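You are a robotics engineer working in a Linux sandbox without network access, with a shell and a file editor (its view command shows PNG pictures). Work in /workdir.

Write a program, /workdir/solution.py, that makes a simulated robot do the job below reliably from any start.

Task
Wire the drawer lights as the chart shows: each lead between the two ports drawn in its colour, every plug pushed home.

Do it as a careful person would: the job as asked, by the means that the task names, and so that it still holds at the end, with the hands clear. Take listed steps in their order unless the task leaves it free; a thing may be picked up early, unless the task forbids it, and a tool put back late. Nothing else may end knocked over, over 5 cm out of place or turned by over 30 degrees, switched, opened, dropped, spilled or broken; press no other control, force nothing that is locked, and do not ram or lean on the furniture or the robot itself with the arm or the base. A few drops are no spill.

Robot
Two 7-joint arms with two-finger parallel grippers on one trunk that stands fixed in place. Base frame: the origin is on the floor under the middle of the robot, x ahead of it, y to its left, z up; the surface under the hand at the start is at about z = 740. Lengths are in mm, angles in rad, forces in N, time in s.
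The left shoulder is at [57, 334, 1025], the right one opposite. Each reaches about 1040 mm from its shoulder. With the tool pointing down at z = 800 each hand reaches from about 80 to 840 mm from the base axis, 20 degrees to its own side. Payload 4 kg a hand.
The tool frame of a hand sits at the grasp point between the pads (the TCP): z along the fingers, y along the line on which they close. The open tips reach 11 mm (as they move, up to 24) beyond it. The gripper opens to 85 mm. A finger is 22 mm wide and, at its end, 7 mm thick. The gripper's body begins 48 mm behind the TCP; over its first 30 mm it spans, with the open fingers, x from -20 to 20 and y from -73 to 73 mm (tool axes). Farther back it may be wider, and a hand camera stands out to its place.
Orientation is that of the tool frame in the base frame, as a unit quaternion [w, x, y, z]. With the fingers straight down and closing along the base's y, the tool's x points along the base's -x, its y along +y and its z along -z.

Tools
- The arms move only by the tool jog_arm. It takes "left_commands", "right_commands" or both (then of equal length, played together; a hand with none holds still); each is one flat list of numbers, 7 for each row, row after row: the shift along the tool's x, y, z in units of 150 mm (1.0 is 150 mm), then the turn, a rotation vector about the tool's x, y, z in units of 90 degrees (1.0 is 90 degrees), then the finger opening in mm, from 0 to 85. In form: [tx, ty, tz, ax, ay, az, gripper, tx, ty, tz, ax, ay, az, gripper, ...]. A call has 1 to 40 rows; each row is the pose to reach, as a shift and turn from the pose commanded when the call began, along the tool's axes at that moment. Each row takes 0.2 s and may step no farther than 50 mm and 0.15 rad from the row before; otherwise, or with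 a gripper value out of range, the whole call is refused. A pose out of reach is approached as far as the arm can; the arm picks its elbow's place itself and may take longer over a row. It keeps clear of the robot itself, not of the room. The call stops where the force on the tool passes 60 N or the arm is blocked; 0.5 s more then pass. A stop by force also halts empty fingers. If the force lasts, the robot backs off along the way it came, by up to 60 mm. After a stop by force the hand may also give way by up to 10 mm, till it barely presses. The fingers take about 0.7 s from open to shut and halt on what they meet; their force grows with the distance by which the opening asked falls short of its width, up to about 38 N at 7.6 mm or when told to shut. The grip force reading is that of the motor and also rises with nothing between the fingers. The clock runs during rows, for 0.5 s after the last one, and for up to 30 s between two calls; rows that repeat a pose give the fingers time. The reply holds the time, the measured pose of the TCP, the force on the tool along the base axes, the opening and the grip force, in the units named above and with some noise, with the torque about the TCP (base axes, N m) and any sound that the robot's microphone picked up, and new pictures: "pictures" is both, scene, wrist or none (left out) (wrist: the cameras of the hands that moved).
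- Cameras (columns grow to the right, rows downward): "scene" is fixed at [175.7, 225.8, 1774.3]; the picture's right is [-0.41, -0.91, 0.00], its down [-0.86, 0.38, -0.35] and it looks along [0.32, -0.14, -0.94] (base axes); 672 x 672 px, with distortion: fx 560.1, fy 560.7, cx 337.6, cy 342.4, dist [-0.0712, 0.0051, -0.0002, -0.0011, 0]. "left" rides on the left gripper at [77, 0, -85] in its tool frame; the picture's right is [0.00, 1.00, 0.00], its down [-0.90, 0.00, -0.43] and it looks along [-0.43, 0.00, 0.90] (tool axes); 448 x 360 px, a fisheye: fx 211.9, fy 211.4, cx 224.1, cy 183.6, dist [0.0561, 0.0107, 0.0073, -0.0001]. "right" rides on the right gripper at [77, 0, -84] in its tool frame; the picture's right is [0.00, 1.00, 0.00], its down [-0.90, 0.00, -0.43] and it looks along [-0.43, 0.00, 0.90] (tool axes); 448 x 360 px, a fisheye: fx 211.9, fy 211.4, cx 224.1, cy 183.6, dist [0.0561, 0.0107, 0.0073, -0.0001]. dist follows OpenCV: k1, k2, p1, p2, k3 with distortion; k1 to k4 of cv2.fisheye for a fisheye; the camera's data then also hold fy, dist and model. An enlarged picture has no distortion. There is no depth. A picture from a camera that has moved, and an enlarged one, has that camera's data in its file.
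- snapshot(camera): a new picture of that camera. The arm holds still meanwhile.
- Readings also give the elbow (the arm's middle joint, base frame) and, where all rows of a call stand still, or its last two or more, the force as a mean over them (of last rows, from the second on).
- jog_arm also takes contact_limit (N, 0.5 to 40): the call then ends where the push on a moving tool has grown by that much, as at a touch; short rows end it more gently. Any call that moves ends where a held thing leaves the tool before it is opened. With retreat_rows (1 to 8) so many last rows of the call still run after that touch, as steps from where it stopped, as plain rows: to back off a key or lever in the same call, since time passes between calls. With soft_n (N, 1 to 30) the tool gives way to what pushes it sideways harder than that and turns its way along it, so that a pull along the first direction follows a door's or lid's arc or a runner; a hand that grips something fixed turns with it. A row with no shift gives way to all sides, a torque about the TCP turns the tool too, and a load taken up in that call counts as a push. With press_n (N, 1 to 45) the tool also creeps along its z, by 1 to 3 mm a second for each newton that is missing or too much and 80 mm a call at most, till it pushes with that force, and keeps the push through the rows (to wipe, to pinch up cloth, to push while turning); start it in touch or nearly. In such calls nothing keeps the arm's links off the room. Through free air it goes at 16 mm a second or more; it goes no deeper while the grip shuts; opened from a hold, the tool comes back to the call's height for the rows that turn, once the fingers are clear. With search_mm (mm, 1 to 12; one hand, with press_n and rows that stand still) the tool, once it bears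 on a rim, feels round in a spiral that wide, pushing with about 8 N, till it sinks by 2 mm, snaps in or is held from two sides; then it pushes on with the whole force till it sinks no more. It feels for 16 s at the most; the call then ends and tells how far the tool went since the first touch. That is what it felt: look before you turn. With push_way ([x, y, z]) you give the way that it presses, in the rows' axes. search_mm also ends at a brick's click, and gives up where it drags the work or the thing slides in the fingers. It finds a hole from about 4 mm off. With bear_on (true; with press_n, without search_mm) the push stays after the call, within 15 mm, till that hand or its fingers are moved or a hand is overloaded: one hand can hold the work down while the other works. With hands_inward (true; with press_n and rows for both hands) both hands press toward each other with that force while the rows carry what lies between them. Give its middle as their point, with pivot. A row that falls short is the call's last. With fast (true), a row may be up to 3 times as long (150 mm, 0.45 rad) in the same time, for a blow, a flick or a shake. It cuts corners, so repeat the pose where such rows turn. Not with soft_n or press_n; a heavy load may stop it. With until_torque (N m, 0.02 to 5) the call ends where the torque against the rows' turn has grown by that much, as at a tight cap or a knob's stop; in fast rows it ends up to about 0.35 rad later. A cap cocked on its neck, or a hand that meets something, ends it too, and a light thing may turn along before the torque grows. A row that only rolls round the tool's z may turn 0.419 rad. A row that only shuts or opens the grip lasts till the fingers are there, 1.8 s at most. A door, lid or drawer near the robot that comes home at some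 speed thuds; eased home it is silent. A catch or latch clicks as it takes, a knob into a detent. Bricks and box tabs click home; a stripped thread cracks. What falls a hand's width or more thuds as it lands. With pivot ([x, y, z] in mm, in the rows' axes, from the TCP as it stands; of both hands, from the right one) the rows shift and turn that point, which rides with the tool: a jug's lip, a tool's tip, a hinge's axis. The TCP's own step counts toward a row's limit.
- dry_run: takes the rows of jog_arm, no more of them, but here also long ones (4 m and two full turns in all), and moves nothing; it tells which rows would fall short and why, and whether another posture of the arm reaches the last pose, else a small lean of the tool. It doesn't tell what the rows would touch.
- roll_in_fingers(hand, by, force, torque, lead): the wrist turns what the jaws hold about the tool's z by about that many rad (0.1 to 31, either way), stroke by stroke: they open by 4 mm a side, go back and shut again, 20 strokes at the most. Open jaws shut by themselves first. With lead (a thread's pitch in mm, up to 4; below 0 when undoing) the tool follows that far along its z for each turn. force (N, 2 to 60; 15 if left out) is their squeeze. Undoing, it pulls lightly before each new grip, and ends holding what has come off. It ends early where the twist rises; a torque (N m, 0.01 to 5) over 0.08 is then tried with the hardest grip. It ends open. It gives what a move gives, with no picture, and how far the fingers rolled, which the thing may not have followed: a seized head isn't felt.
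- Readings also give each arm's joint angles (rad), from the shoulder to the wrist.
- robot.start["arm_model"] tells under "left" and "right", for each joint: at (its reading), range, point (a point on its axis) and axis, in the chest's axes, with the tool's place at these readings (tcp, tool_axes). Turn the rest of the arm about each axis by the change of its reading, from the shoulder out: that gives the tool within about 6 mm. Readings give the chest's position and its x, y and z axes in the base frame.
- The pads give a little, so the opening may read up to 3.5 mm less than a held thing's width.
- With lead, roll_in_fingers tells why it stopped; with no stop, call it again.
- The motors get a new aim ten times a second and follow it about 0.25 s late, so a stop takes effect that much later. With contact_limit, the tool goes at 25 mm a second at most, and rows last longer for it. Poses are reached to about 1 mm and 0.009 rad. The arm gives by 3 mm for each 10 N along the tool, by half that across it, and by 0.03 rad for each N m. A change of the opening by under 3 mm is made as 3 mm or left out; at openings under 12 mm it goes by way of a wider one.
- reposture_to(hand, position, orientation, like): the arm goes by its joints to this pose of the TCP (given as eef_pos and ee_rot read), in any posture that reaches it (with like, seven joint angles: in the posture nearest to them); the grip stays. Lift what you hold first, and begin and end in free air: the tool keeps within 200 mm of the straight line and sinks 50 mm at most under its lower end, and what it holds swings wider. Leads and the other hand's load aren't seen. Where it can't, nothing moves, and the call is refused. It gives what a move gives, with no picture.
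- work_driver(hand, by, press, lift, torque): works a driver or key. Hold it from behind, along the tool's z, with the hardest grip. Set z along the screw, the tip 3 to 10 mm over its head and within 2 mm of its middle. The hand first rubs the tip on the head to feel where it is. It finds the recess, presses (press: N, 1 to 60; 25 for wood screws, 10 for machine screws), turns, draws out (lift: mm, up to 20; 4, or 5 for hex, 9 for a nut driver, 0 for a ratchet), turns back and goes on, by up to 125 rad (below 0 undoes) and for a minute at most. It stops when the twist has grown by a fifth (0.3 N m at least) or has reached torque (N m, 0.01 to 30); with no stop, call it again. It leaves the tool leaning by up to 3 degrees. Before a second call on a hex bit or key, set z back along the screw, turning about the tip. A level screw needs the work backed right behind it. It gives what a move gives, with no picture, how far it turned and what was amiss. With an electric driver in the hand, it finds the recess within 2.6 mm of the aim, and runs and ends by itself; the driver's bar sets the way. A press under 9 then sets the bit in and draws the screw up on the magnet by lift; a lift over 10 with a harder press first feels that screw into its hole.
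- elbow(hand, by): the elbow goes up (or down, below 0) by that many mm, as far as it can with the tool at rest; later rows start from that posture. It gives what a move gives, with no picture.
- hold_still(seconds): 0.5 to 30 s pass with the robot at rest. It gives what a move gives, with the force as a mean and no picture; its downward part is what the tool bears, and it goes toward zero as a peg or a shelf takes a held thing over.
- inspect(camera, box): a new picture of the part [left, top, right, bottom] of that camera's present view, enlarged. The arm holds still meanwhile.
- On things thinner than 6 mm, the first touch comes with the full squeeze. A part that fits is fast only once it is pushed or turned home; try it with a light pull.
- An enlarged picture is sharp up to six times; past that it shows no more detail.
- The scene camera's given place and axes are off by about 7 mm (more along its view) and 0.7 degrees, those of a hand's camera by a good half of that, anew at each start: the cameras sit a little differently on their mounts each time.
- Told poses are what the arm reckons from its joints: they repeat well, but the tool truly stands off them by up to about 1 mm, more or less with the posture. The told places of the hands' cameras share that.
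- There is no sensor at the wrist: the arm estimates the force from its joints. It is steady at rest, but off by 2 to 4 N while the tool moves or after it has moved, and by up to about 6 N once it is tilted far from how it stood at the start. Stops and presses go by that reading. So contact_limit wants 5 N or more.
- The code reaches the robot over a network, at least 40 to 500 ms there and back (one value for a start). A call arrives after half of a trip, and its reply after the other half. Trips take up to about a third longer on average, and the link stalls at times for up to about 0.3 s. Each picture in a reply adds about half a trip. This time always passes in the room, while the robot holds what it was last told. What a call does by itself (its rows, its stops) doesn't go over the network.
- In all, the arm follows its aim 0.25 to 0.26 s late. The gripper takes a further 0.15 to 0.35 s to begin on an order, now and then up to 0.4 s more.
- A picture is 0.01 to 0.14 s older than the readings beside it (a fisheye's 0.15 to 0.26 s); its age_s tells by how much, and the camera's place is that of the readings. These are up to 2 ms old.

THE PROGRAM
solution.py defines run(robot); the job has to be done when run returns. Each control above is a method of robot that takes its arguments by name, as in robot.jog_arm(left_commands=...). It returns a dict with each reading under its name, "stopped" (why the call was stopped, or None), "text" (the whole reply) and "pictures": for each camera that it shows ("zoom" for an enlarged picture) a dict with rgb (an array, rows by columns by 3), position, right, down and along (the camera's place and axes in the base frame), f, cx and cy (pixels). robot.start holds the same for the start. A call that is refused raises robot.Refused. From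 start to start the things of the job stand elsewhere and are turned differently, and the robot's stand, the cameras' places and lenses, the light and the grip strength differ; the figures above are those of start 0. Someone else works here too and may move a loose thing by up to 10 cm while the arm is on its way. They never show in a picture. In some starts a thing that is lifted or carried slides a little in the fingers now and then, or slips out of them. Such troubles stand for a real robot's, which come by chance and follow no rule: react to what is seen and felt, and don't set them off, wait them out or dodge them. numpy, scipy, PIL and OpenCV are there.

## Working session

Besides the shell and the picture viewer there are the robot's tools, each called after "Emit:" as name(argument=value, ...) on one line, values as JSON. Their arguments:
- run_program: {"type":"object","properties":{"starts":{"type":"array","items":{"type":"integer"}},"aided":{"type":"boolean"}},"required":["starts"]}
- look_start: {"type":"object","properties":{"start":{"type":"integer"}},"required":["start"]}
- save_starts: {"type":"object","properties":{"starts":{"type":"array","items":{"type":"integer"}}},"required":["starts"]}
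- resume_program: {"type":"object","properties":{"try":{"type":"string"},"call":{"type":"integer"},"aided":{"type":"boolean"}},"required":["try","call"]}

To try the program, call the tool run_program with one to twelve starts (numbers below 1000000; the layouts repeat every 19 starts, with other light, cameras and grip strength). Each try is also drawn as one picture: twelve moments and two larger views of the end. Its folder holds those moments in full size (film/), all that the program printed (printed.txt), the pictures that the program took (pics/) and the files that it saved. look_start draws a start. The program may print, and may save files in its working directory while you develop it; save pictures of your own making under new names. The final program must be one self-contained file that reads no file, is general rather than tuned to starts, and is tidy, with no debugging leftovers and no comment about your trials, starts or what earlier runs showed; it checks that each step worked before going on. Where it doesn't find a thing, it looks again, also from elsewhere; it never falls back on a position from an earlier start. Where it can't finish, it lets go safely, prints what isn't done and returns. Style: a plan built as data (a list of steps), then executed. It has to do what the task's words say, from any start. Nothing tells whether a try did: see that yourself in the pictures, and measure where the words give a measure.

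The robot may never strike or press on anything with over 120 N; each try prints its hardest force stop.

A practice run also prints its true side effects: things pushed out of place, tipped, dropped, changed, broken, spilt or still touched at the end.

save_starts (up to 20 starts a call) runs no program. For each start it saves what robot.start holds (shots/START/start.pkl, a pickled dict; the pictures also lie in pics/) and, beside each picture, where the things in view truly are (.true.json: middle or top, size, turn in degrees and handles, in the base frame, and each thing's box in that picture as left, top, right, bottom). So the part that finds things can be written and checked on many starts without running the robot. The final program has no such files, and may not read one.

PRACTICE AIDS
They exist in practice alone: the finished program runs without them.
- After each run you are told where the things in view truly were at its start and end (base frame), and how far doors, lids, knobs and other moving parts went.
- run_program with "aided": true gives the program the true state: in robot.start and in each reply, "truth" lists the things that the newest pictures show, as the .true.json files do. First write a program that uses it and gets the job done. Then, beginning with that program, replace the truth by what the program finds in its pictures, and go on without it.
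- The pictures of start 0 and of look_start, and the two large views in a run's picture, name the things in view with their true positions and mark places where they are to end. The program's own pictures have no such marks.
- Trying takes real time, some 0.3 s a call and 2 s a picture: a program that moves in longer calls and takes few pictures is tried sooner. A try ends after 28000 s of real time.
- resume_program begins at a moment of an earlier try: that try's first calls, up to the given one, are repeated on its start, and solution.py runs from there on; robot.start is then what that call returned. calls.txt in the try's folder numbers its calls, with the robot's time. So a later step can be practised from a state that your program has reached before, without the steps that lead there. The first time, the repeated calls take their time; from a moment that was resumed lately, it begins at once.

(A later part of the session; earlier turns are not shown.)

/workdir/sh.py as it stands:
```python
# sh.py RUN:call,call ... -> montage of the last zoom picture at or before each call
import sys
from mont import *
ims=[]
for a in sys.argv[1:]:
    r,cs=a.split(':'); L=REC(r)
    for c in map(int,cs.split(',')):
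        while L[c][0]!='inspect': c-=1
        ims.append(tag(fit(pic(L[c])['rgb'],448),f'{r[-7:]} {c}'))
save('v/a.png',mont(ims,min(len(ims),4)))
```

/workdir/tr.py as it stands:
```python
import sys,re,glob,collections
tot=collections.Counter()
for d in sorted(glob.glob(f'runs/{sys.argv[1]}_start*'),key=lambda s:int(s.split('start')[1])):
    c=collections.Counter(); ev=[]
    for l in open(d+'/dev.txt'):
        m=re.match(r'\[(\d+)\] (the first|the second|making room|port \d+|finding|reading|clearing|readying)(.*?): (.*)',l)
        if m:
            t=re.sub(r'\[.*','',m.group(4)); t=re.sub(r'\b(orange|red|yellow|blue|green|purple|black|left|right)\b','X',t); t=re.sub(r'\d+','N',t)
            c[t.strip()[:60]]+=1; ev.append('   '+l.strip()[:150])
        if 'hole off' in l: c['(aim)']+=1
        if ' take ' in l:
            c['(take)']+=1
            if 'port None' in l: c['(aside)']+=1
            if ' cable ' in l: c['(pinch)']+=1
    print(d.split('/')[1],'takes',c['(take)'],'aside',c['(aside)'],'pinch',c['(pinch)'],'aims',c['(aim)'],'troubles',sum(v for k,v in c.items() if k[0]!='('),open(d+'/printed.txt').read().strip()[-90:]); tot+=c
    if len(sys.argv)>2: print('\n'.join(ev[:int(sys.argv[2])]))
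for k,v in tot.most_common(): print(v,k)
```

Emit:
run_program(starts=[19,20,21,22,23,24,27,29,30,31,32,33], aided=true)

```text
start 19: the program ran to its end; ended at 1572 s after 715 calls; force stops 0; side effects: none; picture: runs/022_start19/film.png
truly, at the start (base frame, mm): orange lead middle [429.0, 290.0, 743.0]; orange plug middle [539.0, 273.0, 746.0], turned -116.0 degrees; orange plug middle [518.0, 232.0, 746.0], turned -116.0 degrees; red lead middle [479.0, 410.0, 743.0]; red plug middle [566.0, 477.0, 746.0], turned -64.0 degrees; red plug middle [585.0, 435.0, 746.0], turned -65.0 degrees; yellow lead middle [413.0, 14.0, 743.0]; yellow plug middle [507.0, 68.0, 746.0], turned -72.0 degrees; yellow plug middle [521.0, 25.0, 746.0], turned -72.0 degrees; blue lead middle [365.0, 363.0, 744.0]; blue plug middle [474.0, 354.0, 747.0], turned -106.0 degrees; blue plug middle [459.0, 309.0, 746.0], turned -110.0 degrees; green lead middle [447.0, -219.0, 743.0]; green plug middle [548.0, -178.0, 746.0], turned -80.0 degrees; green plug middle [557.0, -223.0, 746.0], turned -80.0 degrees; purple lead middle [434.0, 154.0, 743.0]
truly, at the end (base frame, mm): orange lead middle [538.0, 481.0, 756.0]; orange plug middle [642.0, 525.0, 774.0], turned -90.0 degrees; orange plug middle [641.0, 450.0, 774.0], turned -90.0 degrees; red lead middle [538.0, 368.0, 755.0]; red plug middle [641.0, 405.0, 774.0], turned -90.0 degrees; red plug middle [642.0, 325.0, 775.0], turned -90.0 degrees; yellow lead middle [551.0, 172.0, 756.0]; yellow plug middle [642.0, 280.0, 774.0], turned -89.0 degrees; yellow plug middle [642.0, 65.0, 774.0], turned -90.0 degrees; blue lead middle [545.0, 112.0, 756.0]; blue plug middle [641.0, 202.0, 774.0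], turned -90.0 degrees; blue plug middle [642.0, 23.0, 774.0], turned -91.0 degrees; green lead middle [542.0, 58.0, 756.0]; green plug middle [642.0, 135.0, 774.0], turned -90.0 degrees; green plug middle [642.0, -19.0, 774.0], turned -90.0 degrees; purple lead middle [538.0, -121.0, 757.0]
All leads are wired.

start 20: the program ran to its end; ended at 1261 s after 675 calls; force stops 0; side effects: none; picture: runs/022_start20/film.png
truly, at the start (base frame, mm): orange lead middle [347.0, 247.0, 743.0]; orange plug middle [456.0, 241.0, 746.0], turned -105.0 degrees; orange plug middle [444.0, 197.0, 746.0], turned -105.0 degrees; red lead middle [251.0, 501.0, 743.0]; red plug middle [357.0, 477.0, 746.0], turned -117.0 degrees; red plug middle [338.0, 433.0, 747.0], turned -115.0 degrees; yellow lead middle [310.0, 61.0, 743.0]; yellow plug middle [419.0, 58.0, 746.0], turned -104.0 degrees; yellow plug middle [408.0, 13.0, 746.0], turned -104.0 degrees; blue lead middle [326.0, 430.0, 743.0]; blue plug middle [435.0, 417.0, 746.0], turned -109.0 degrees; blue plug middle [420.0, 374.0, 746.0], turned -109.0 degrees; green lead middle [390.0, -130.0, 744.0]; green plug middle [497.0, -151.0, 746.0], turned -114.0 degrees; green plug middle [479.0, -193.0, 746.0], turned -113.0 degrees; purple lead middle [382.0, 97.0, 743.0]
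truly, at the end (base frame, mm): orange lead middle [438.0, 490.0, 757.0]; orange plug middle [542.0, 525.0, 774.0], turned -90.0 degrees; orange plug middle [542.0, 450.0, 774.0], turned -90.0 degrees; red lead middle [437.0, 362.0, 756.0]; red plug middle [542.0, 405.0, 774.0], turned -90.0 degrees; red plug middle [542.0, 325.0, 774.0], turned -90.0 degrees; yellow lead middle [452.0, 172.0, 756.0]; yellow plug middle [542.0, 280.0, 774.0], turned -89.0 degrees; yellow plug middle [542.0, 65.0, 774.0], turned -90.0 degrees; blue lead middle [445.0, 112.0, 756.0]; blue plug middle [542.0, 202.0, 774.0], turned -90.0 degrees; blue plug middle [541.0, 23.0, 774.0], turned -91.0 degrees; green lead middle [442.0, 59.0, 757.0]; green plug middle [542.0, 135.0, 774.0], turned -90.0 degrees; green plug middle [541.0, -19.0, 775.0], turned -91.0 degrees; purple lead middle [438.0, -114.0, 757.0]
All leads are wired.

start 21: the program ran to its end; ended at 1364 s after 689 calls; force stops 0; side effects: none; picture: runs/022_start21/film.png
truly, at the start (base frame, mm): orange lead middle [336.0, 185.0, 743.0]; orange plug middle [444.0, 198.0, 746.0], turned -95.0 degrees; orange plug middle [440.0, 153.0, 746.0], turned -95.0 degrees; red lead middle [453.0, 453.0, 743.0]; red plug middle [553.0, 497.0, 746.0], turned -78.0 degrees; red plug middle [562.0, 452.0, 746.0], turned -78.0 degrees; yellow lead middle [421.0, -101.0, 743.0]; yellow plug middle [499.0, -25.0, 746.0], turned -58.0 degrees; yellow plug middle [523.0, -64.0, 746.0], turned -58.0 degrees; blue lead middle [336.0, 359.0, 743.0]; blue plug middle [442.0, 333.0, 746.0], turned -116.0 degrees; blue plug middle [422.0, 292.0, 746.0], turned -116.0 degrees; green lead middle [364.0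, -229.0, 743.0]; green plug middle [472.0, -208.0, 746.0], turned -92.0 degrees; green plug middle [470.0, -256.0, 746.0], turned -87.0 degrees; purple lead middle [373.0, 72.0, 743.0]
truly, at the end (base frame, mm): orange lead middle [488.0, 439.0, 757.0]; orange plug middle [592.0, 475.0, 774.0], turned -90.0 degrees; orange plug middle [592.0, 400.0, 775.0], turned -90.0 degrees; red lead middle [488.0, 319.0, 754.0]; red plug middle [592.0, 355.0, 774.0], turned -90.0 degrees; red plug middle [592.0, 275.0, 774.0], turned -90.0 degrees; yellow lead middle [502.0, 122.0, 755.0]; yellow plug middle [592.0, 229.0, 774.0], turned -89.0 degrees; yellow plug middle [592.0, 15.0, 774.0], turned -91.0 degrees; blue lead middle [495.0, 63.0, 756.0]; blue plug middle [592.0, 152.0, 774.0], turned -89.0 degrees; blue plug middle [592.0, -27.0, 774.0], turned -90.0 degrees; green lead middle [492.0, 10.0, 757.0]; green plug middle [591.0, 85.0, 774.0], turned -90.0 degrees; green plug middle [592.0, -69.0, 774.0], turned -90.0 degrees; purple lead middle [489.0, -167.0, 756.0]
All leads are wired.

start 22: the program ran to its end; ended at 1282 s after 670 calls; force stops 0; side effects: none; picture: runs/022_start22/film.png
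truly, at the start (base frame, mm): orange lead middle [418.0, 179.0, 744.0]; orange plug middle [524.0, 156.0, 746.0], turned -115.0 degrees; orange plug middle [513.0, 135.0, 747.0], turned -103.0 degrees; red lead middle [493.0, 316.0, 743.0]; red plug middle [573.0, 391.0, 746.0], turned -58.0 degrees; red plug middle [596.0, 352.0, 746.0], turned -61.0 degrees; yellow lead middle [437.0, -79.0, 744.0]; yellow plug middle [547.0, -82.0, 746.0], turned -104.0 degrees; yellow plug middle [534.0, -127.0, 746.0], turned -103.0 degrees; blue lead middle [495.0, 222.0, 744.0]; blue plug middle [603.0, 209.0, 746.0], turned -108.0 degrees; blue plug middle [588.0, 166.0, 746.0], turned -111.0 degrees; green lead middle [346.0, -211.0, 743.0]; green plug middle [451.0, -181.0, 746.0], turned -86.0 degrees; green plug middle [454.0, -227.0, 746.0], turned -86.0 degrees; purple lead middle [486.0, 133.0, 743.0]
truly, at the end (base frame, mm): orange lead middle [537.0, 389.0, 756.0]; orange plug middle [642.0, 425.0, 774.0], turned -90.0 degrees; orange plug middle [641.0, 350.0, 774.0], turned -90.0 degrees; red lead middle [537.0, 263.0, 756.0]; red plug middle [642.0, 305.0, 774.0], turned -90.0 degrees; red plug middle [641.0, 225.0, 774.0], turned -90.0 degrees; yellow lead middle [551.0, 72.0, 756.0]; yellow plug middle [641.0, 179.0, 774.0], turned -89.0 degrees; yellow plug middle [641.0, -35.0, 774.0], turned -91.0 degrees; blue lead middle [546.0, 13.0, 755.0]; blue plug middle [642.0, 102.0, 774.0], turned -89.0 degrees; blue plug middle [642.0, -77.0, 774.0], turned -91.0 degrees; green lead middle [542.0, -41.0, 757.0]; green plug middle [642.0, 35.0, 774.0], turned -90.0 degrees; green plug middle [642.0, -119.0, 774.0], turned -91.0 degrees; purple lead middle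 [538.0, -221.0, 758.0]
All leads are wired.

start 23: the program ran to its end; ended at 1466 s after 698 calls; force stops 0; side effects: none; picture: runs/022_start23/film.png
truly, at the start (base frame, mm): orange lead middle [364.0, 133.0, 743.0]; orange plug middle [474.0, 137.0, 746.0], turned -100.0 degrees; orange plug middle [466.0, 92.0, 746.0], turned -100.0 degrees; red lead middle [270.0, 300.0, 743.0]; red plug middle [378.0, 321.0, 746.0], turned -91.0 degrees; red plug middle [377.0, 275.0, 747.0], turned -91.0 degrees; yellow lead middle [297.0, -118.0, 743.0]; yellow plug middle [406.0, -113.0, 746.0], turned -99.0 degrees; yellow plug middle [399.0, -158.0, 746.0], turned -99.0 degrees; blue lead middle [404.0, 261.0, 743.0]; blue plug middle [510.0, 288.0, 746.0], turned -88.0 degrees; blue plug middle [511.0, 242.0, 746.0], turned -88.0 degrees; green lead middle [247.0, -240.0, 743.0]; green plug middle [357.0, -233.0, 747.0], turned -98.0 degrees; green plug middle [349.0, -280.0, 746.0], turned -98.0 degrees; purple lead middle [361.0, -83.0, 743.0]
truly, at the end (base frame, mm): orange lead middle [437.0, 339.0, 756.0]; orange plug middle [541.0, 375.0, 774.0], turned -90.0 degrees; orange plug middle [542.0, 300.0, 774.0], turned -90.0 degrees; red lead middle [437.0, 217.0, 756.0]; red plug middle [542.0, 255.0, 774.0], turned -90.0 degrees; red plug middle [542.0, 175.0, 774.0], turned -90.0 degrees; yellow lead middle [451.0, 22.0, 755.0]; yellow plug middle [542.0, 129.0, 774.0], turned -89.0 degrees; yellow plug middle [542.0, -85.0, 774.0], turned -91.0 degrees; blue lead middle [446.0, -36.0, 755.0]; blue plug middle [542.0, 52.0, 774.0], turned -89.0 degrees; blue plug middle [542.0, -127.0, 774.0], turned -91.0 degrees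; green lead middle [442.0, -91.0, 757.0]; green plug middle [542.0, -15.0, 774.0], turned -90.0 degrees; green plug middle [541.0, -169.0, 775.0], turned -91.0 degrees; purple lead middle [447.0, -240.0, 758.0]
All leads are wired.

start 24: the program ran to its end; ended at 1847 s after 881 calls; force stops 0; side effects: none; picture: runs/022_start24/film.png
truly, at the start (base frame, mm): orange lead middle [542.0, 171.0, 743.0]; orange plug middle [647.0, 142.0, 746.0], turned -118.0 degrees; orange plug middle [626.0, 101.0, 746.0], turned -118.0 degrees; red lead middle [391.0, 361.0, 742.0]; red plug middle [499.0, 379.0, 746.0], turned -93.0 degrees; red plug middle [496.0, 333.0, 746.0], turned -93.0 degrees; yellow lead middle [459.0, -114.0, 744.0]; yellow plug middle [546.0, -42.0, 747.0], turned -59.0 degrees; yellow plug middle [560.0, -86.0, 747.0], turned -59.0 degrees; blue lead middle [411.0, 230.0, 743.0]; blue plug middle [507.0, 283.0, 746.0], turned -74.0 degrees; blue plug middle [519.0, 239.0, 746.0], turned -74.0 degrees; green lead middle [427.0, -209.0, 743.0]; green plug middle [533.0, -237.0, 746.0], turned -117.0 degrees; green plug middle [512.0, -278.0, 746.0], turned -117.0 degrees; purple lead middle [550.0, -51.0, 743.0]
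truly, at the end (base frame, mm): orange lead middle [587.0, 387.0, 757.0]; orange plug middle [692.0, 425.0, 774.0], turned -90.0 degrees; orange plug middle [692.0, 350.0, 774.0], turned -90.0 degrees; red lead middle [588.0, 267.0, 756.0]; red plug middle [692.0, 305.0, 774.0], turned -90.0 degrees; red plug middle [692.0, 225.0, 774.0], turned -90.0 degrees; yellow lead middle [601.0, 73.0, 755.0]; yellow plug middle [692.0, 179.0, 774.0], turned -89.0 degrees; yellow plug middle [692.0, -35.0, 774.0], turned -91.0 degrees; blue lead middle [595.0, 14.0, 756.0]; blue plug middle [691.0, 102.0, 774.0], turned -90.0 degrees; blue plug middle [692.0, -77.0, 774.0], turned -91.0 degrees; green lead middle [592.0, -42.0, 757.0]; green plug middle [691.0, 35.0, 775.0], turned -90.0 degrees; green plug middle [692.0, -119.0, 774.0], turned -90.0 degrees; purple lead middle [588.0, -221.0, 759.0]
All leads are wired.

start 27: the program ran to its end; ended at 1554 s after 738 calls; force stops 0; side effects: none; picture: runs/022_start27/film.png
truly, at the start (base frame, mm): orange lead middle [289.0, 174.0, 745.0]; orange plug middle [397.0, 160.0, 747.0], turned -109.0 degrees; orange plug middle [376.0, 102.0, 747.0], turned -119.0 degrees; red lead middle [291.0, 423.0, 743.0]; red plug middle [395.0, 389.0, 746.0], turned -120.0 degrees; red plug middle [372.0, 350.0, 746.0], turned -120.0 degrees; yellow lead middle [304.0, -84.0, 743.0]; yellow plug middle [406.0, -45.0, 746.0], turned -81.0 degrees; yellow plug middle [413.0, -90.0, 746.0], turned -81.0 degrees; blue lead middle [320.0, 180.0, 744.0]; blue plug middle [400.0, 253.0, 746.0], turned -63.0 degrees; blue plug middle [427.0, 213.0, 746.0], turned -60.0 degrees; green lead middle [404.0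, -347.0, 743.0]; green plug middle [487.0, -276.0, 746.0], turned -62.0 degrees; green plug middle [509.0, -317.0, 746.0], turned -62.0 degrees; purple lead middle [404.0, 104.0, 743.0]
truly, at the end (base frame, mm): orange lead middle [437.0, 390.0, 756.0]; orange plug middle [542.0, 425.0, 774.0], turned -90.0 degrees; orange plug middle [541.0, 350.0, 774.0], turned -90.0 degrees; red lead middle [438.0, 268.0, 755.0]; red plug middle [542.0, 305.0, 774.0], turned -90.0 degrees; red plug middle [541.0, 225.0, 775.0], turned -90.0 degrees; yellow lead middle [451.0, 72.0, 756.0]; yellow plug middle [541.0, 180.0, 774.0], turned -89.0 degrees; yellow plug middle [542.0, -35.0, 774.0], turned -91.0 degrees; blue lead middle [445.0, 12.0, 759.0]; blue plug middle [542.0, -77.0, 774.0], turned 89.0 degrees; blue plug middle [542.0, 102.0, 774.0], turned 91.0 degrees; green lead middle [442.0, -40.0, 756.0]; green plug middle [542.0, 35.0, 774.0], turned -90.0 degrees; green plug middle [542.0, -119.0, 774.0], turned -90.0 degrees; purple lead middle [438.0, -218.0, 757.0]
All leads are wired.

start 29: the program ran to its end; ended at 1728 s after 761 calls; force stops 0; side effects: none; picture: runs/022_start29/film.png
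truly, at the start (base frame, mm): orange lead middle [551.0, 267.0, 743.0]; orange plug middle [660.0, 277.0, 746.0], turned -97.0 degrees; orange plug middle [655.0, 232.0, 746.0], turned -97.0 degrees; red lead middle [435.0, 456.0, 743.0]; red plug middle [541.0, 487.0, 746.0], turned -86.0 degrees; red plug middle [543.0, 441.0, 746.0], turned -86.0 degrees; yellow lead middle [456.0, 29.0, 743.0]; yellow plug middle [562.0, 53.0, 746.0], turned -89.0 degrees; yellow plug middle [563.0, 7.0, 747.0], turned -89.0 degrees; blue lead middle [522.0, 348.0, 743.0]; blue plug middle [621.0, 395.0, 746.0], turned -77.0 degrees; blue plug middle [631.0, 350.0, 746.0], turned -77.0 degrees; green lead middle [526.0, -233.0, 743.0]; green plug middle [630.0, -199.0, 746.0], turned -84.0 degrees; green plug middle [635.0, -245.0, 746.0], turned -84.0 degrees; purple lead middle [469.0, 219.0, 743.0]
truly, at the end (base frame, mm): orange lead middle [587.0, 489.0, 756.0]; orange plug middle [691.0, 525.0, 774.0], turned -90.0 degrees; orange plug middle [692.0, 450.0, 774.0], turned -91.0 degrees; red lead middle [588.0, 368.0, 755.0]; red plug middle [692.0, 405.0, 774.0], turned -90.0 degrees; red plug middle [692.0, 325.0, 774.0], turned -90.0 degrees; yellow lead middle [602.0, 172.0, 756.0]; yellow plug middle [692.0, 280.0, 774.0], turned -90.0 degrees; yellow plug middle [692.0, 65.0, 774.0], turned -91.0 degrees; blue lead middle [595.0, 113.0, 756.0]; blue plug middle [690.0, 202.0, 774.0], turned -89.0 degrees; blue plug middle [692.0, 23.0, 774.0], turned -90.0 degrees; green lead middle [592.0, 57.0, 757.0]; green plug middle [691.0, 135.0, 775.0], turned -90.0 degrees; green plug middle [692.0, -19.0, 774.0], turned -90.0 degrees; purple lead middle [589.0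, -122.0, 756.0]
All leads are wired.

start 30: the program ran to its end; ended at 2668 s after 1163 calls; force stops 0; side effects: none; picture: runs/022_start30/film.png
truly, at the start (base frame, mm): orange lead middle [550.0, 182.0, 744.0]; orange plug middle [653.0, 218.0, 746.0], turned -83.0 degrees; orange plug middle [660.0, 175.0, 746.0], turned -85.0 degrees; red lead middle [477.0, 434.0, 743.0]; red plug middle [582.0, 465.0, 746.0], turned -86.0 degrees; red plug middle [585.0, 419.0, 746.0], turned -86.0 degrees; yellow lead middle [522.0, 3.0, 743.0]; yellow plug middle [628.0, 31.0, 746.0], turned -87.0 degrees; yellow plug middle [630.0, -15.0, 746.0], turned -87.0 degrees; blue lead middle [483.0, 296.0, 743.0]; blue plug middle [591.0, 308.0, 746.0], turned -96.0 degrees; blue plug middle [586.0, 262.0, 746.0], turned -96.0 degrees; green lead middle [504.0, -256.0, 745.0]; green plug middle [616.0, -282.0, 746.0], turned -114.0 degrees; green plug middle [576.0, -337.0, 746.0], turned -122.0 degrees; purple lead middle [539.0, 136.0, 744.0]
truly, at the end (base frame, mm): orange lead middle [588.0, 439.0, 756.0]; orange plug middle [692.0, 475.0, 774.0], turned -90.0 degrees; orange plug middle [692.0, 400.0, 774.0], turned -90.0 degrees; red lead middle [587.0, 318.0, 756.0]; red plug middle [692.0, 355.0, 774.0], turned -90.0 degrees; red plug middle [691.0, 275.0, 774.0], turned -90.0 degrees; yellow lead middle [602.0, 125.0, 755.0]; yellow plug middle [692.0, 230.0, 774.0], turned -89.0 degrees; yellow plug middle [692.0, 15.0, 774.0], turned -90.0 degrees; blue lead middle [595.0, 61.0, 756.0]; blue plug middle [692.0, 152.0, 774.0], turned -89.0 degrees; blue plug middle [692.0, -27.0, 774.0], turned -90.0 degrees; green lead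 middle [606.0, 6.0, 769.0]; green plug middle [692.0, 85.0, 774.0], turned -91.0 degrees; green plug middle [692.0, -69.0, 774.0], turned -90.0 degrees; purple lead middle [588.0, -173.0, 770.0]
All leads are wired.

start 31: the program ran to its end; ended at 1586 s after 692 calls; force stops 0; side effects: none; picture: runs/022_start31/film.png
truly, at the start (base frame, mm): orange lead middle [379.0, 86.0, 743.0]; orange plug middle [461.0, 158.0, 747.0], turned -61.0 degrees; orange plug middle [483.0, 118.0, 746.0], turned -61.0 degrees; red lead middle [312.0, 404.0, 743.0]; red plug middle [411.0, 357.0, 746.0], turned -127.0 degrees; red plug middle [383.0, 321.0, 746.0], turned -127.0 degrees; yellow lead middle [424.0, -87.0, 744.0]; yellow plug middle [530.0, -82.0, 746.0], turned -94.0 degrees; yellow plug middle [527.0, -128.0, 746.0], turned -94.0 degrees; blue lead middle [450.0, 180.0, 743.0]; blue plug middle [536.0, 178.0, 746.0], turned -72.0 degrees; blue plug middle [550.0, 135.0, 746.0], turned -72.0 degrees; green lead middle [446.0, -258.0, 743.0]; green plug middle [547.0, -302.0, 746.0], turned -126.0 degrees; green plug middle [520.0, -339.0, 746.0], turned -126.0 degrees; purple lead middle [453.0, -50.0, 743.0]
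truly, at the end (base frame, mm): orange lead middle [488.0, 385.0, 756.0]; orange plug middle [592.0, 425.0, 774.0], turned -90.0 degrees; orange plug middle [592.0, 350.0, 774.0], turned -90.0 degrees; red lead middle [487.0, 263.0, 756.0]; red plug middle [592.0, 305.0, 774.0], turned -90.0 degrees; red plug middle [592.0, 225.0, 774.0], turned -90.0 degrees; yellow lead middle [501.0, 76.0, 757.0]; yellow plug middle [592.0, 180.0, 774.0], turned -89.0 degrees; yellow plug middle [591.0, -35.0, 774.0], turned -91.0 degrees; blue lead middle [504.0, 31.0, 756.0]; blue plug middle [592.0, 102.0, 774.0], turned -90.0 degrees; blue plug middle [592.0, -77.0, 774.0], turned -90.0 degrees; green lead middle [492.0, -41.0, 757.0]; green plug middle [592.0, 35.0, 774.0], turned -90.0 degrees; green plug middle [592.0, -119.0, 774.0], turned -90.0 degrees; purple lead middle [488.0, -217.0, 757.0]
All leads are wired.

start 32: the program ran to its end; ended at 1484 s after 694 calls; force stops 0; side effects: none; picture: runs/022_start32/film.png
truly, at the start (base frame, mm): orange lead middle [442.0, 98.0, 743.0]; orange plug middle [539.0, 148.0, 746.0], turned -75.0 degrees; orange plug middle [551.0, 104.0, 746.0], turned -75.0 degrees; red lead middle [481.0, 388.0, 743.0]; red plug middle [590.0, 396.0, 746.0], turned -98.0 degrees; red plug middle [584.0, 351.0, 746.0], turned -98.0 degrees; yellow lead middle [505.0, -78.0, 743.0]; yellow plug middle [604.0, -125.0, 746.0], turned -128.0 degrees; yellow plug middle [576.0, -162.0, 746.0], turned -128.0 degrees; blue lead middle [412.0, 228.0, 743.0]; blue plug middle [514.0, 267.0, 746.0], turned -81.0 degrees; blue plug middle [521.0, 221.0, 746.0], turned -81.0 degrees; green lead middle [375.0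, -352.0, 743.0]; green plug middle [474.0, -306.0, 746.0], turned -77.0 degrees; green plug middle [484.0, -351.0, 746.0], turned -77.0 degrees; purple lead middle [499.0, 12.0, 743.0]
truly, at the end (base frame, mm): orange lead middle [537.0, 339.0, 757.0]; orange plug middle [642.0, 375.0, 774.0], turned -90.0 degrees; orange plug middle [642.0, 300.0, 775.0], turned -90.0 degrees; red lead middle [538.0, 219.0, 756.0]; red plug middle [642.0, 255.0, 774.0], turned -90.0 degrees; red plug middle [641.0, 175.0, 775.0], turned -90.0 degrees; yellow lead middle [551.0, 21.0, 756.0]; yellow plug middle [642.0, 129.0, 774.0], turned -89.0 degrees; yellow plug middle [642.0, -85.0, 774.0], turned -90.0 degrees; blue lead middle [545.0, -37.0, 756.0]; blue plug middle [642.0, 52.0, 774.0], turned -89.0 degrees; blue plug middle [641.0, -127.0, 774.0], turned -91.0 degrees; green lead middle [542.0, -90.0, 757.0]; green plug middle [641.0, -15.0, 774.0], turned -90.0 degrees; green plug middle [641.0, -169.0, 775.0], turned -91.0 degrees; purple lead middle [538.0, -271.0, 756.0]
All leads are wired.

start 33: the program ran to its end; ended at 1471 s after 709 calls; force stops 0; side effects: none; picture: runs/022_start33/film.png
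truly, at the start (base frame, mm): orange lead middle [380.0, 206.0, 743.0]; orange plug middle [490.0, 208.0, 746.0], turned -101.0 degrees; orange plug middle [481.0, 163.0, 746.0], turned -101.0 degrees; red lead middle [376.0, 523.0, 743.0]; red plug middle [476.0, 477.0, 746.0], turned -127.0 degrees; red plug middle [448.0, 441.0, 746.0], turned -127.0 degrees; yellow lead middle [334.0, -37.0, 745.0]; yellow plug middle [437.0, -34.0, 746.0], turned -105.0 degrees; yellow plug middle [440.0, -75.0, 746.0], turned -96.0 degrees; blue lead middle [387.0, 283.0, 743.0]; blue plug middle [485.0, 331.0, 746.0], turned -76.0 degrees; blue plug middle [496.0, 286.0, 746.0], turned -76.0 degrees; green lead middle [326.0, -291.0, 743.0]; green plug middle [433.0, -268.0, 746.0], turned -90.0 degrees; green plug middle [432.0, -314.0, 746.0], turned -90.0 degrees; purple lead middle [386.0, 33.0, 744.0]
truly, at the end (base frame, mm): orange lead middle [438.0, 440.0, 756.0]; orange plug middle [542.0, 475.0, 774.0], turned -90.0 degrees; orange plug middle [542.0, 400.0, 774.0], turned -90.0 degrees; red lead middle [438.0, 318.0, 755.0]; red plug middle [542.0, 355.0, 774.0], turned -90.0 degrees; red plug middle [542.0, 275.0, 774.0], turned -90.0 degrees; yellow lead middle [451.0, 123.0, 755.0]; yellow plug middle [542.0, 229.0, 774.0], turned -89.0 degrees; yellow plug middle [542.0, 15.0, 774.0], turned -91.0 degrees; blue lead middle [445.0, 64.0, 756.0]; blue plug middle [542.0, 152.0, 774.0], turned -89.0 degrees; blue plug middle [542.0, -27.0, 774.0], turned -90.0 degrees; green lead middle [442.0, 9.0, 757.0]; green plug middle [542.0, 85.0, 774.0], turned -90.0 degrees; green plug middle [542.0, -69.0, 774.0], turned -90.0 degrees; purple lead middle [439.0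, -168.0, 757.0]
All leads are wired.
```

```bash
cd /workdir; cp -r src src_022; python tr.py 022 40; grep -c "thud\|pop" runs/022_*/dev.txt
```

```text
022_start19 takes 16 aside 2 pinch 0 aims 15 troubles 0 All leads are wired.

022_start20 takes 15 aside 1 pinch 0 aims 14 troubles 0 All leads are wired.

022_start21 takes 16 aside 2 pinch 0 aims 14 troubles 0 All leads are wired.

022_start22 takes 15 aside 1 pinch 0 aims 15 troubles 0 All leads are wired.

022_start23 takes 16 aside 2 pinch 0 aims 14 troubles 0 All leads are wired.

022_start24 takes 18 aside 2 pinch 0 aims 28 troubles 2 All leads are wired.
   [318] the second black plug: the black plug did not go into its port
   [400] the second black plug: the black plug did not go into its port
022_start27 takes 17 aside 3 pinch 0 aims 14 troubles 0 All leads are wired.

022_start29 takes 18 aside 2 pinch 0 aims 16 troubles 2 All leads are wired.
   [339] the first yellow plug: the left arm met something on its way to [679. 281. 798.]
   [648] the first green plug: the right arm met something on its way to [653. -21. 870.]
022_start30 takes 31 aside 2 pinch 0 aims 15 troubles 16 All leads are wired.
   [362] the second purple plug: the fingers shut to 0 mm, not on the purple plug alone
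   [625] the first green plug: the right arm met something on its way to [654. -70. 870.]
   [652] the first green plug: the right arm met something on its way to [654. -70. 870.]
   [680] the first green plug: the right arm met something on its way to [654. -70. 870.]
   [706] the first green plug: the right arm met something on its way to [654.  77. 870.]
   [734] the first green plug: the right arm met something on its way to [654.  77. 870.]
   [760] the first green plug: the right arm met something on its way to [654.  77. 870.]
   [788] the first green plug: the right arm met something on its way to [654. -70. 870.]
   [815] the first green plug: the right arm met something on its way to [654.  77. 870.]
   [843] the first green plug: the right arm met something on its way to [654.  77. 870.]
   [861] the first green plug: the green plug could not be measured
   [883] the second green plug: the right arm met something on its way to [654.  77. 870.]
   [911] the second green plug: the right arm met something on its way to [654.  77. 870.]
   [939] the second green plug: the right arm met something on its way to [654. -70. 870.]
   [1061] port 12 from the left (black): the black plug has come out
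   [1063] port 12 from the left (black): it has no plug yet
022_start31 takes 16 aside 2 pinch 0 aims 14 troubles 0 All leads are wired.

022_start32 takes 16 aside 2 pinch 0 aims 15 troubles 0 All leads are wired.

022_start33 takes 16 aside 2 pinch 0 aims 14 troubles 0 All leads are wired.

210 (take)
188 (aim)
23 (aside)
14 the X arm met something on its way to
2 the X plug did not go into its port
1 the fingers shut to N mm, not on the X plug alone
1 the X plug could not be measured
1 the X plug has come out
1 it has no plug yet
runs/022_start19/dev.txt:0
runs/022_start20/dev.txt:0
runs/022_start21/dev.txt:0
runs/022_start22/dev.txt:0
runs/022_start23/dev.txt:0
runs/022_start24/dev.txt:0
runs/022_start27/dev.txt:0
runs/022_start29/dev.txt:0
runs/022_start30/dev.txt:0
runs/022_start31/dev.txt:0
runs/022_start32/dev.txt:0
runs/022_start33/dev.txt:0
```

View /workdir/runs/022_start30/film.png

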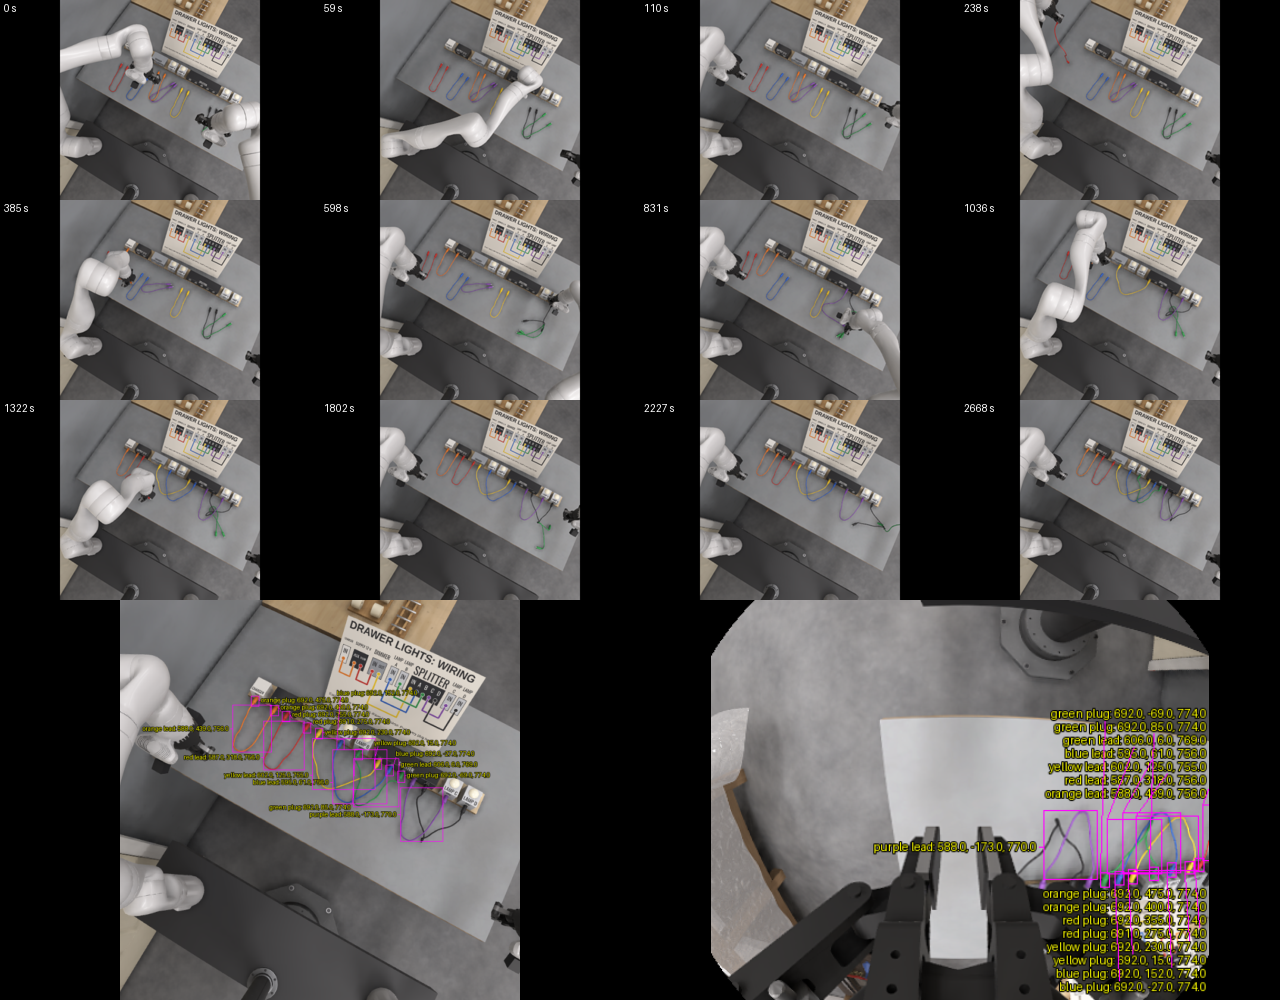

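```bash
cd /workdir; ls; wc -l src/*.py; cat src/a_head.py src/b_arm.py
```

```text
base.py
build.sh
calls.py
dev_rec.py
e1.py
e2.py
e3.py
e4.py
e5.py
e6.py
e7.py
e8.py
ed1.py
ed2.py
ed3.py
ed4.py
ed5.py
lay.py
lib.py
lint.py
mont.py
pics
resume.sh
runs
sh.py
shots
solution.py
src
src_015
src_018
src_022
st.py
start0
sub.py
t1.py
t10.py
t11.py
t12.py
t2.py
t3.py
t4.py
t5.py
t6.py
t7.py
t8.py
t9.py
tr.py
v
x1.py
x2.py
x3.py
x4.py
x5.py
x6.py
x7.py
  130 src/a_head.py
  182 src/b_arm.py
  204 src/c_ports.py
   76 src/d_colour.py
  193 src/e_plugs.py
  252 src/f_hand.py
  202 src/g_moves.py
  314 src/h_job.py
 1553 total
"""Wire the drawer lights as the chart shows.

The hand cameras are calibrated on the ports of the rail, the chart is read, and a plan (a list of
steps) is made from it.  For each port a plug of its colour is then found, picked from the table,
measured in the fingers, aimed at the port, pushed home and checked.

Lengths are in mm, forces in N and angles in degrees.
"""
import contextlib
import functools
import itertools
from collections import Counter, namedtuple

import cv2
import numpy as np
from scipy import ndimage
from scipy.optimize import least_squares
from scipy.spatial.transform import Rotation

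UP = np.array([0.0, 0.0, 1.0])
TABLE_Z = 740.0
PORT_HEIGHT = 34.0                    # of the ports over the table
RING_RADIUS = 7.7                     # a port is a dark hole in a pale ring
BOARD_EDGE, TABLE_DEPTH = 10.0, 335.0    # how far before the ports the rail's board and the table end
TABLE_END = 185.0                     # the table goes on at least this far beyond the outer ports
LOOP = 195.0                          # a wired lead hangs over the table up to this far before the ports
BARREL, PIN_TIP, TAIL_END = 13.1, 21.6, -23.6    # a plug, along its axis from the middle of its barrel
BARREL_RADIUS = 6.35


class Trouble(Exception):
    """A step did not work; it may be tried again."""


# ---------------------------------------------------------------- geometry

def unit(v):
    return v / np.linalg.norm(v, axis=-1, keepdims=True)


def wrap(angle):
    return (angle + 180.0) % 360.0 - 180.0


def heading(yaw, rise=0.0):
    """The direction that is turned left from x by yaw and climbs by rise."""
    yaw, rise = np.radians([yaw, rise])
    return np.array([np.cos(yaw) * np.cos(rise), np.sin(yaw) * np.cos(rise), np.sin(rise)])


def yaw_of(v):
    return float(np.degrees(np.arctan2(v[1], v[0])))


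def rise_of(v):
    return float(np.degrees(np.arctan2(v[2], np.hypot(v[0], v[1]))))


@functools.lru_cache(maxsize=4096)
def tool_axes(yaw, pitch, roll):
    return Rotation.from_euler("ZXY", [yaw, roll, -pitch], degrees=True).as_matrix() @ np.diag([-1.0, 1.0, -1.0])


class Pose(namedtuple("Pose", "at yaw pitch roll", defaults=(0.0, 0.0, 0.0))):
    """A pose of the tool.  With no angles the fingers point down and the camera looks along x;
    pitch swings the fingertips forward, roll swings them to the left."""

    @property
    def axes(self):
        return tool_axes(self.yaw, self.pitch, self.roll)

    def shifted(self, by):
        return self._replace(at=self.at + by)

    def at_height(self, z):
        return self._replace(at=np.array([self.at[0], self.at[1], z]))

    def toward(self, other, part):
        return Pose(*(a + part * (b - a) for a, b in zip(self, other)))

    def putting(self, point, where):
        """The same orientation, placed so that a point of the tool frame lies at where."""
        return self._replace(at=np.asarray(where, float) - self.axes @ point)


def read_pose(position, quaternion):
    w, x, y, z = quaternion
    axes = Rotation.from_quat([x, y, z, w]).as_matrix() @ np.diag([-1.0, 1.0, -1.0])
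    yaw, roll, pitch = Rotation.from_matrix(axes).as_euler("ZXY", degrees=True)
    return Pose(np.array(position, float), yaw, -pitch, roll)


class View:
    """An enlarged picture and its pinhole camera, corrected by the error of the camera's mount."""

    def __init__(self, picture, mount):
        self.picture = picture
        self.rgb = picture["rgb"]
        told = np.array([picture["right"], picture["down"], picture["along"]], float).T
        self.at = np.array(picture["position"], float) + told @ mount[:3]
        self.axes = told @ Rotation.from_rotvec(mount[3:], degrees=True).as_matrix()
        self.f = picture["f"]
        self.middle = np.array([picture["cx"], picture["cy"]]) - 0.5

    def project(self, points):
        local = (points - self.at) @ self.axes
        return self.middle + self.f * local[..., :2] / np.maximum(local[..., 2:], 1e-3)

    def rays(self, pixels):
        flat = (np.asarray(pixels, float) - self.middle) / self.f
        return unit(np.concatenate([flat, np.ones_like(flat[..., :1])], axis=-1) @ self.axes.T)

    def on_plane(self, pixels, point, normal):
        rays = self.rays(pixels)
        return self.at + rays * (((point - self.at) @ normal) / (rays @ normal))[..., None]

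    def sees(self, points):
        pixels = self.project(points)
        return np.all((pixels >= 0) & (pixels <= np.array(self.rgb.shape[1::-1]) - 1), axis=-1)

    def sees_past_fingers(self, points):
        local = (points - self.at) @ self.axes
        return self.sees(points) & (local[..., 1] < 0.09 * local[..., 2])

    def sample(self, image, points):
        """The values of an image of this view at a two-dimensional array of points in space."""
        pixels = self.project(points).astype(np.float32)
        return cv2.remap(image, pixels[..., 0], pixels[..., 1], cv2.INTER_LINEAR,
                         borderMode=cv2.BORDER_REPLICATE)


# ---------------------------------------------------------------- the arms

class Arm:
    """One arm with its gripper and its camera."""

    WRIST = 310.0                  # from the TCP back to the middle of the wrist
    REACH = (265.0, 700.0)         # comfortable distances from the shoulder to the wrist

    def __init__(self, robot, name):
        self.robot, self.name = robot, name
        self.side = 1.0 if name == "left" else -1.0
        self.reply = robot.start
        self.aim = read_pose(self.reading("eef_pos"), self.reading("ee_rot"))
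        self.grip = 85.0
        self.heard = ""
        self.mount = np.zeros(6)
        self.home = Pose(np.array([400.0, self.side * 400.0, TABLE_Z + 300.0]))
        self.shoulder = np.array(robot.start["chest position"]) + robot.start["arm_model"][name]["point"][1]
        self.lens = robot.start["pictures"][name]
        lens_axes = np.array([self.lens["right"], self.lens["down"], self.lens["along"]]).T
        self.camera_at = (self.lens["position"] - self.aim.at) @ self.aim.axes
        self.camera_axes = self.aim.axes.T @ lens_axes

    def note(self, reply):
        self.reply = reply
        self.heard += "".join(line for line in reply["text"].splitlines() if line.startswith("heard"))

    def reading(self, what):
        return self.reply[f"{self.name}_{what}"]

    @property
    def pose(self):
        pose = read_pose(self.reading("eef_pos"), self.reading("ee_rot"))
        return pose._replace(yaw=self.aim.yaw + wrap(pose.yaw - self.aim.yaw))

    def overreach(self, pose):
        """By how far a pose lies outside the arm's comfortable reach."""
        span = np.linalg.norm(pose.at - self.WRIST * pose.axes[:, 2] - self.shoulder)
        return max(0.0, self.REACH[0] - span, span - self.REACH[1])

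    def leaning(self, pose):
        """The pose with the least lean away from the shoulder that brings it within reach."""
        away = pose.at - self.shoulder
        ahead, left = unit(np.array([away @ heading(pose.yaw), away @ heading(pose.yaw + 90.0)]))
        poses = [pose._replace(pitch=lean * ahead, roll=lean * left) for lean in range(0, 33, 8)]
        return min(poses, key=self.overreach)

    def commands(self, poses):
        """The rows for these poses.  They count from the pose last commanded."""
        axes, rows = self.aim.axes, []
        for pose in poses:
            turn = Rotation.from_matrix(axes.T @ pose.axes).as_rotvec(degrees=True)
            rows += [*((pose.at - self.aim.at) @ axes / 150.0), *(turn / 90.0), self.grip]
        return {f"{self.name}_commands": [float(value) for value in rows]}

    def rows_through(self, stations, step, turn_step=8.0):
        rows, last = [], self.aim
        for pose in stations:
            turn = sum(abs(a - b) for a, b in zip(last[1:], pose[1:]))
            count = int(np.ceil(max(np.linalg.norm(pose.at - last.at) / step, turn / turn_step, 1)))
            rows += [last.toward(pose, (k + 1) / count) for k in range(count)]
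            last = pose
        return rows

    def can_reach(self, *stations):
        reply = self.robot.dry_run(**self.commands(self.rows_through(stations, 150.0, 45.0)))
        return "fall short" not in reply["text"]

    def jog(self, poses, **options):
        """Run these rows and tell whether they ran to their end."""
        for first in range(0, len(poses), 40):
            rows = poses[first:first + 40]
            self.note(self.robot.jog_arm(**self.commands(rows), **options))
            self.aim = rows[-1]
            if self.reply["stopped"]:
                self.aim = rows[len(rows) // 2]
                self.aim = self.pose
                return False
        return True

    def move(self, *stations, step=45.0, grip=None, **options):
        """Go through the stations and make sure that the last one is reached."""
        self.grip = self.grip if grip is None else grip
        goal = stations[-1]
        for way in (stations, [goal]):
            if not self.jog(self.rows_through(way, step) + [goal], **options):
                raise Trouble(f"the {self.name} arm met something on its way to {np.round(goal.at)}")
            pose = self.pose
            gap, turn = np.linalg.norm(pose.at - goal.at), Rotation.from_matrix(pose.axes.T @ goal.axes).magnitude()
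            if gap < 4.0 and turn < 0.04:
                self.aim = goal.toward(pose, 0.3)
                return
            self.aim = pose
            if np.linalg.norm(self.reading("contact_force")) > 8.0:
                break
        raise Trouble(f"the {self.name} arm fell short of {np.round(goal.at)}")

    def feel_along(self, stations, limit, step=15.0):
        """Go through the stations as far as nothing holds the tool back.  Tells whether nothing did."""
        free = self.jog(self.rows_through(stations, step), contact_limit=limit)
        self.aim = self.pose
        return free

    def settle(self, pose, point=np.zeros(3), **options):
        """Move to a pose and trim it, until this point of the tool is where it should be."""
        for _ in range(3):
            self.move(pose, **options)
            self.aim = self.pose
            if np.linalg.norm(self.aim.at - pose.at + (self.aim.axes - pose.axes) @ point) < 0.45:
                return

        self.grip = opening
        self.jog([self.aim] * 3)
        return self.reading("opening")

    def route(self, pose, over=TABLE_Z + 120.0):
        """The stations on the way to a pose, over the things on the table."""
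        if np.linalg.norm((pose.at - self.aim.at)[:2]) < 15.0 and abs(pose.yaw - self.aim.yaw) < 15.0:
            return [pose]
        return [end.at_height(over) for end in (self.aim, pose) if end.at[2] < over] + [pose]

    def travel(self, pose, over=TABLE_Z + 120.0, grip=None):
        self.move(*self.route(pose, over), grip=grip)

    def park(self):
        if np.linalg.norm(self.aim.at - self.home.at) > 10.0:
            self.travel(self.home)

    def take_working_posture(self):
        """Turn the wrist over, so that the tool can swivel far to both sides.  That is done with
        the tool nearly in line with the forearm, where it hardly moves the hand."""
        for pitch, x in ((32.0, 500.0), (40.0, 540.0), (25.0, 460.0), (36.0, 560.0)):
            pose = Pose(np.array([x, self.side * 300.0, TABLE_Z + 220.0]), pitch=pitch)
            self.travel(pose)
            qx, qy, qz, qw = Rotation.from_matrix(pose.axes).as_quat()
            try:
                self.reply = self.robot.reposture_to(
                    hand=self.name, position=[float(v) for v in pose.at], orientation=[qw, qx, qy, qz],
                    like=[self.side * 0.5, 0.25, self.side * 0.5, 2.2, self.side * 2.4, -0.3, self.side * 0.7])
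            except self.robot.Refused:
                continue
            self.aim = self.pose
            self.travel(self.home)
            joints = self.reading("joint angles")
            if joints[1] > 0.0 > joints[5] and self.side * joints[4] > 0.0:
                return
        self.travel(self.home)

    def facing(self, target, distance, pose, dip=0.0):
        """The pose with that orientation from which the camera sees the target at that distance,
        dip degrees under the middle of its picture."""
        sight = self.camera_axes @ np.array([0.0, np.sin(np.radians(dip)), np.cos(np.radians(dip))])
        return pose.putting(self.camera_at + self.mount_shift + distance * sight, target)

    @property
    def mount_shift(self):
        return self.camera_axes @ self.mount[:3]

    def zoom(self, box):
        self.note(self.robot.hold_still(seconds=0.7))
        picture = self.robot.inspect(camera=self.name, box=[float(v) for v in box])["pictures"]["zoom"]
        return View(picture, self.mount)

    def zoom_ahead(self, left, top, right, bottom):
        """An enlarged picture of a box whose sides are given from the middle of the lens."""
        x, y = self.lens["cx"], self.lens["cy"]
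        return self.zoom([x + left, max(y + top, 0.0), x + right, y + bottom])

    def look_at(self, target, radius):
        """An enlarged picture of what lies within the radius round the target."""
        pose, lens = self.pose, self.lens
        x, y, z = ((target - pose.at) @ pose.axes - self.camera_at - self.mount_shift) @ self.camera_axes
        angle = np.arctan2(np.hypot(x, y), z)
        bent = angle * (1.0 + sum(k * angle ** (2 * n + 2) for n, k in enumerate(lens["dist"])))
        middle = np.array([lens["cx"], lens["cy"]]) + lens["f"] * bent * unit(np.array([x, y]) + 1e-9)
        half = max(37.0, lens["f"] * np.arctan2(radius, np.linalg.norm([x, y, z])))
        size = np.array(lens["rgb"].shape[1::-1]) - 1.0
        middle = np.clip(middle, 20.0, size - 20.0)
        return self.zoom([*np.maximum(middle - half, 0.0), *np.minimum(middle + half, size)])
```

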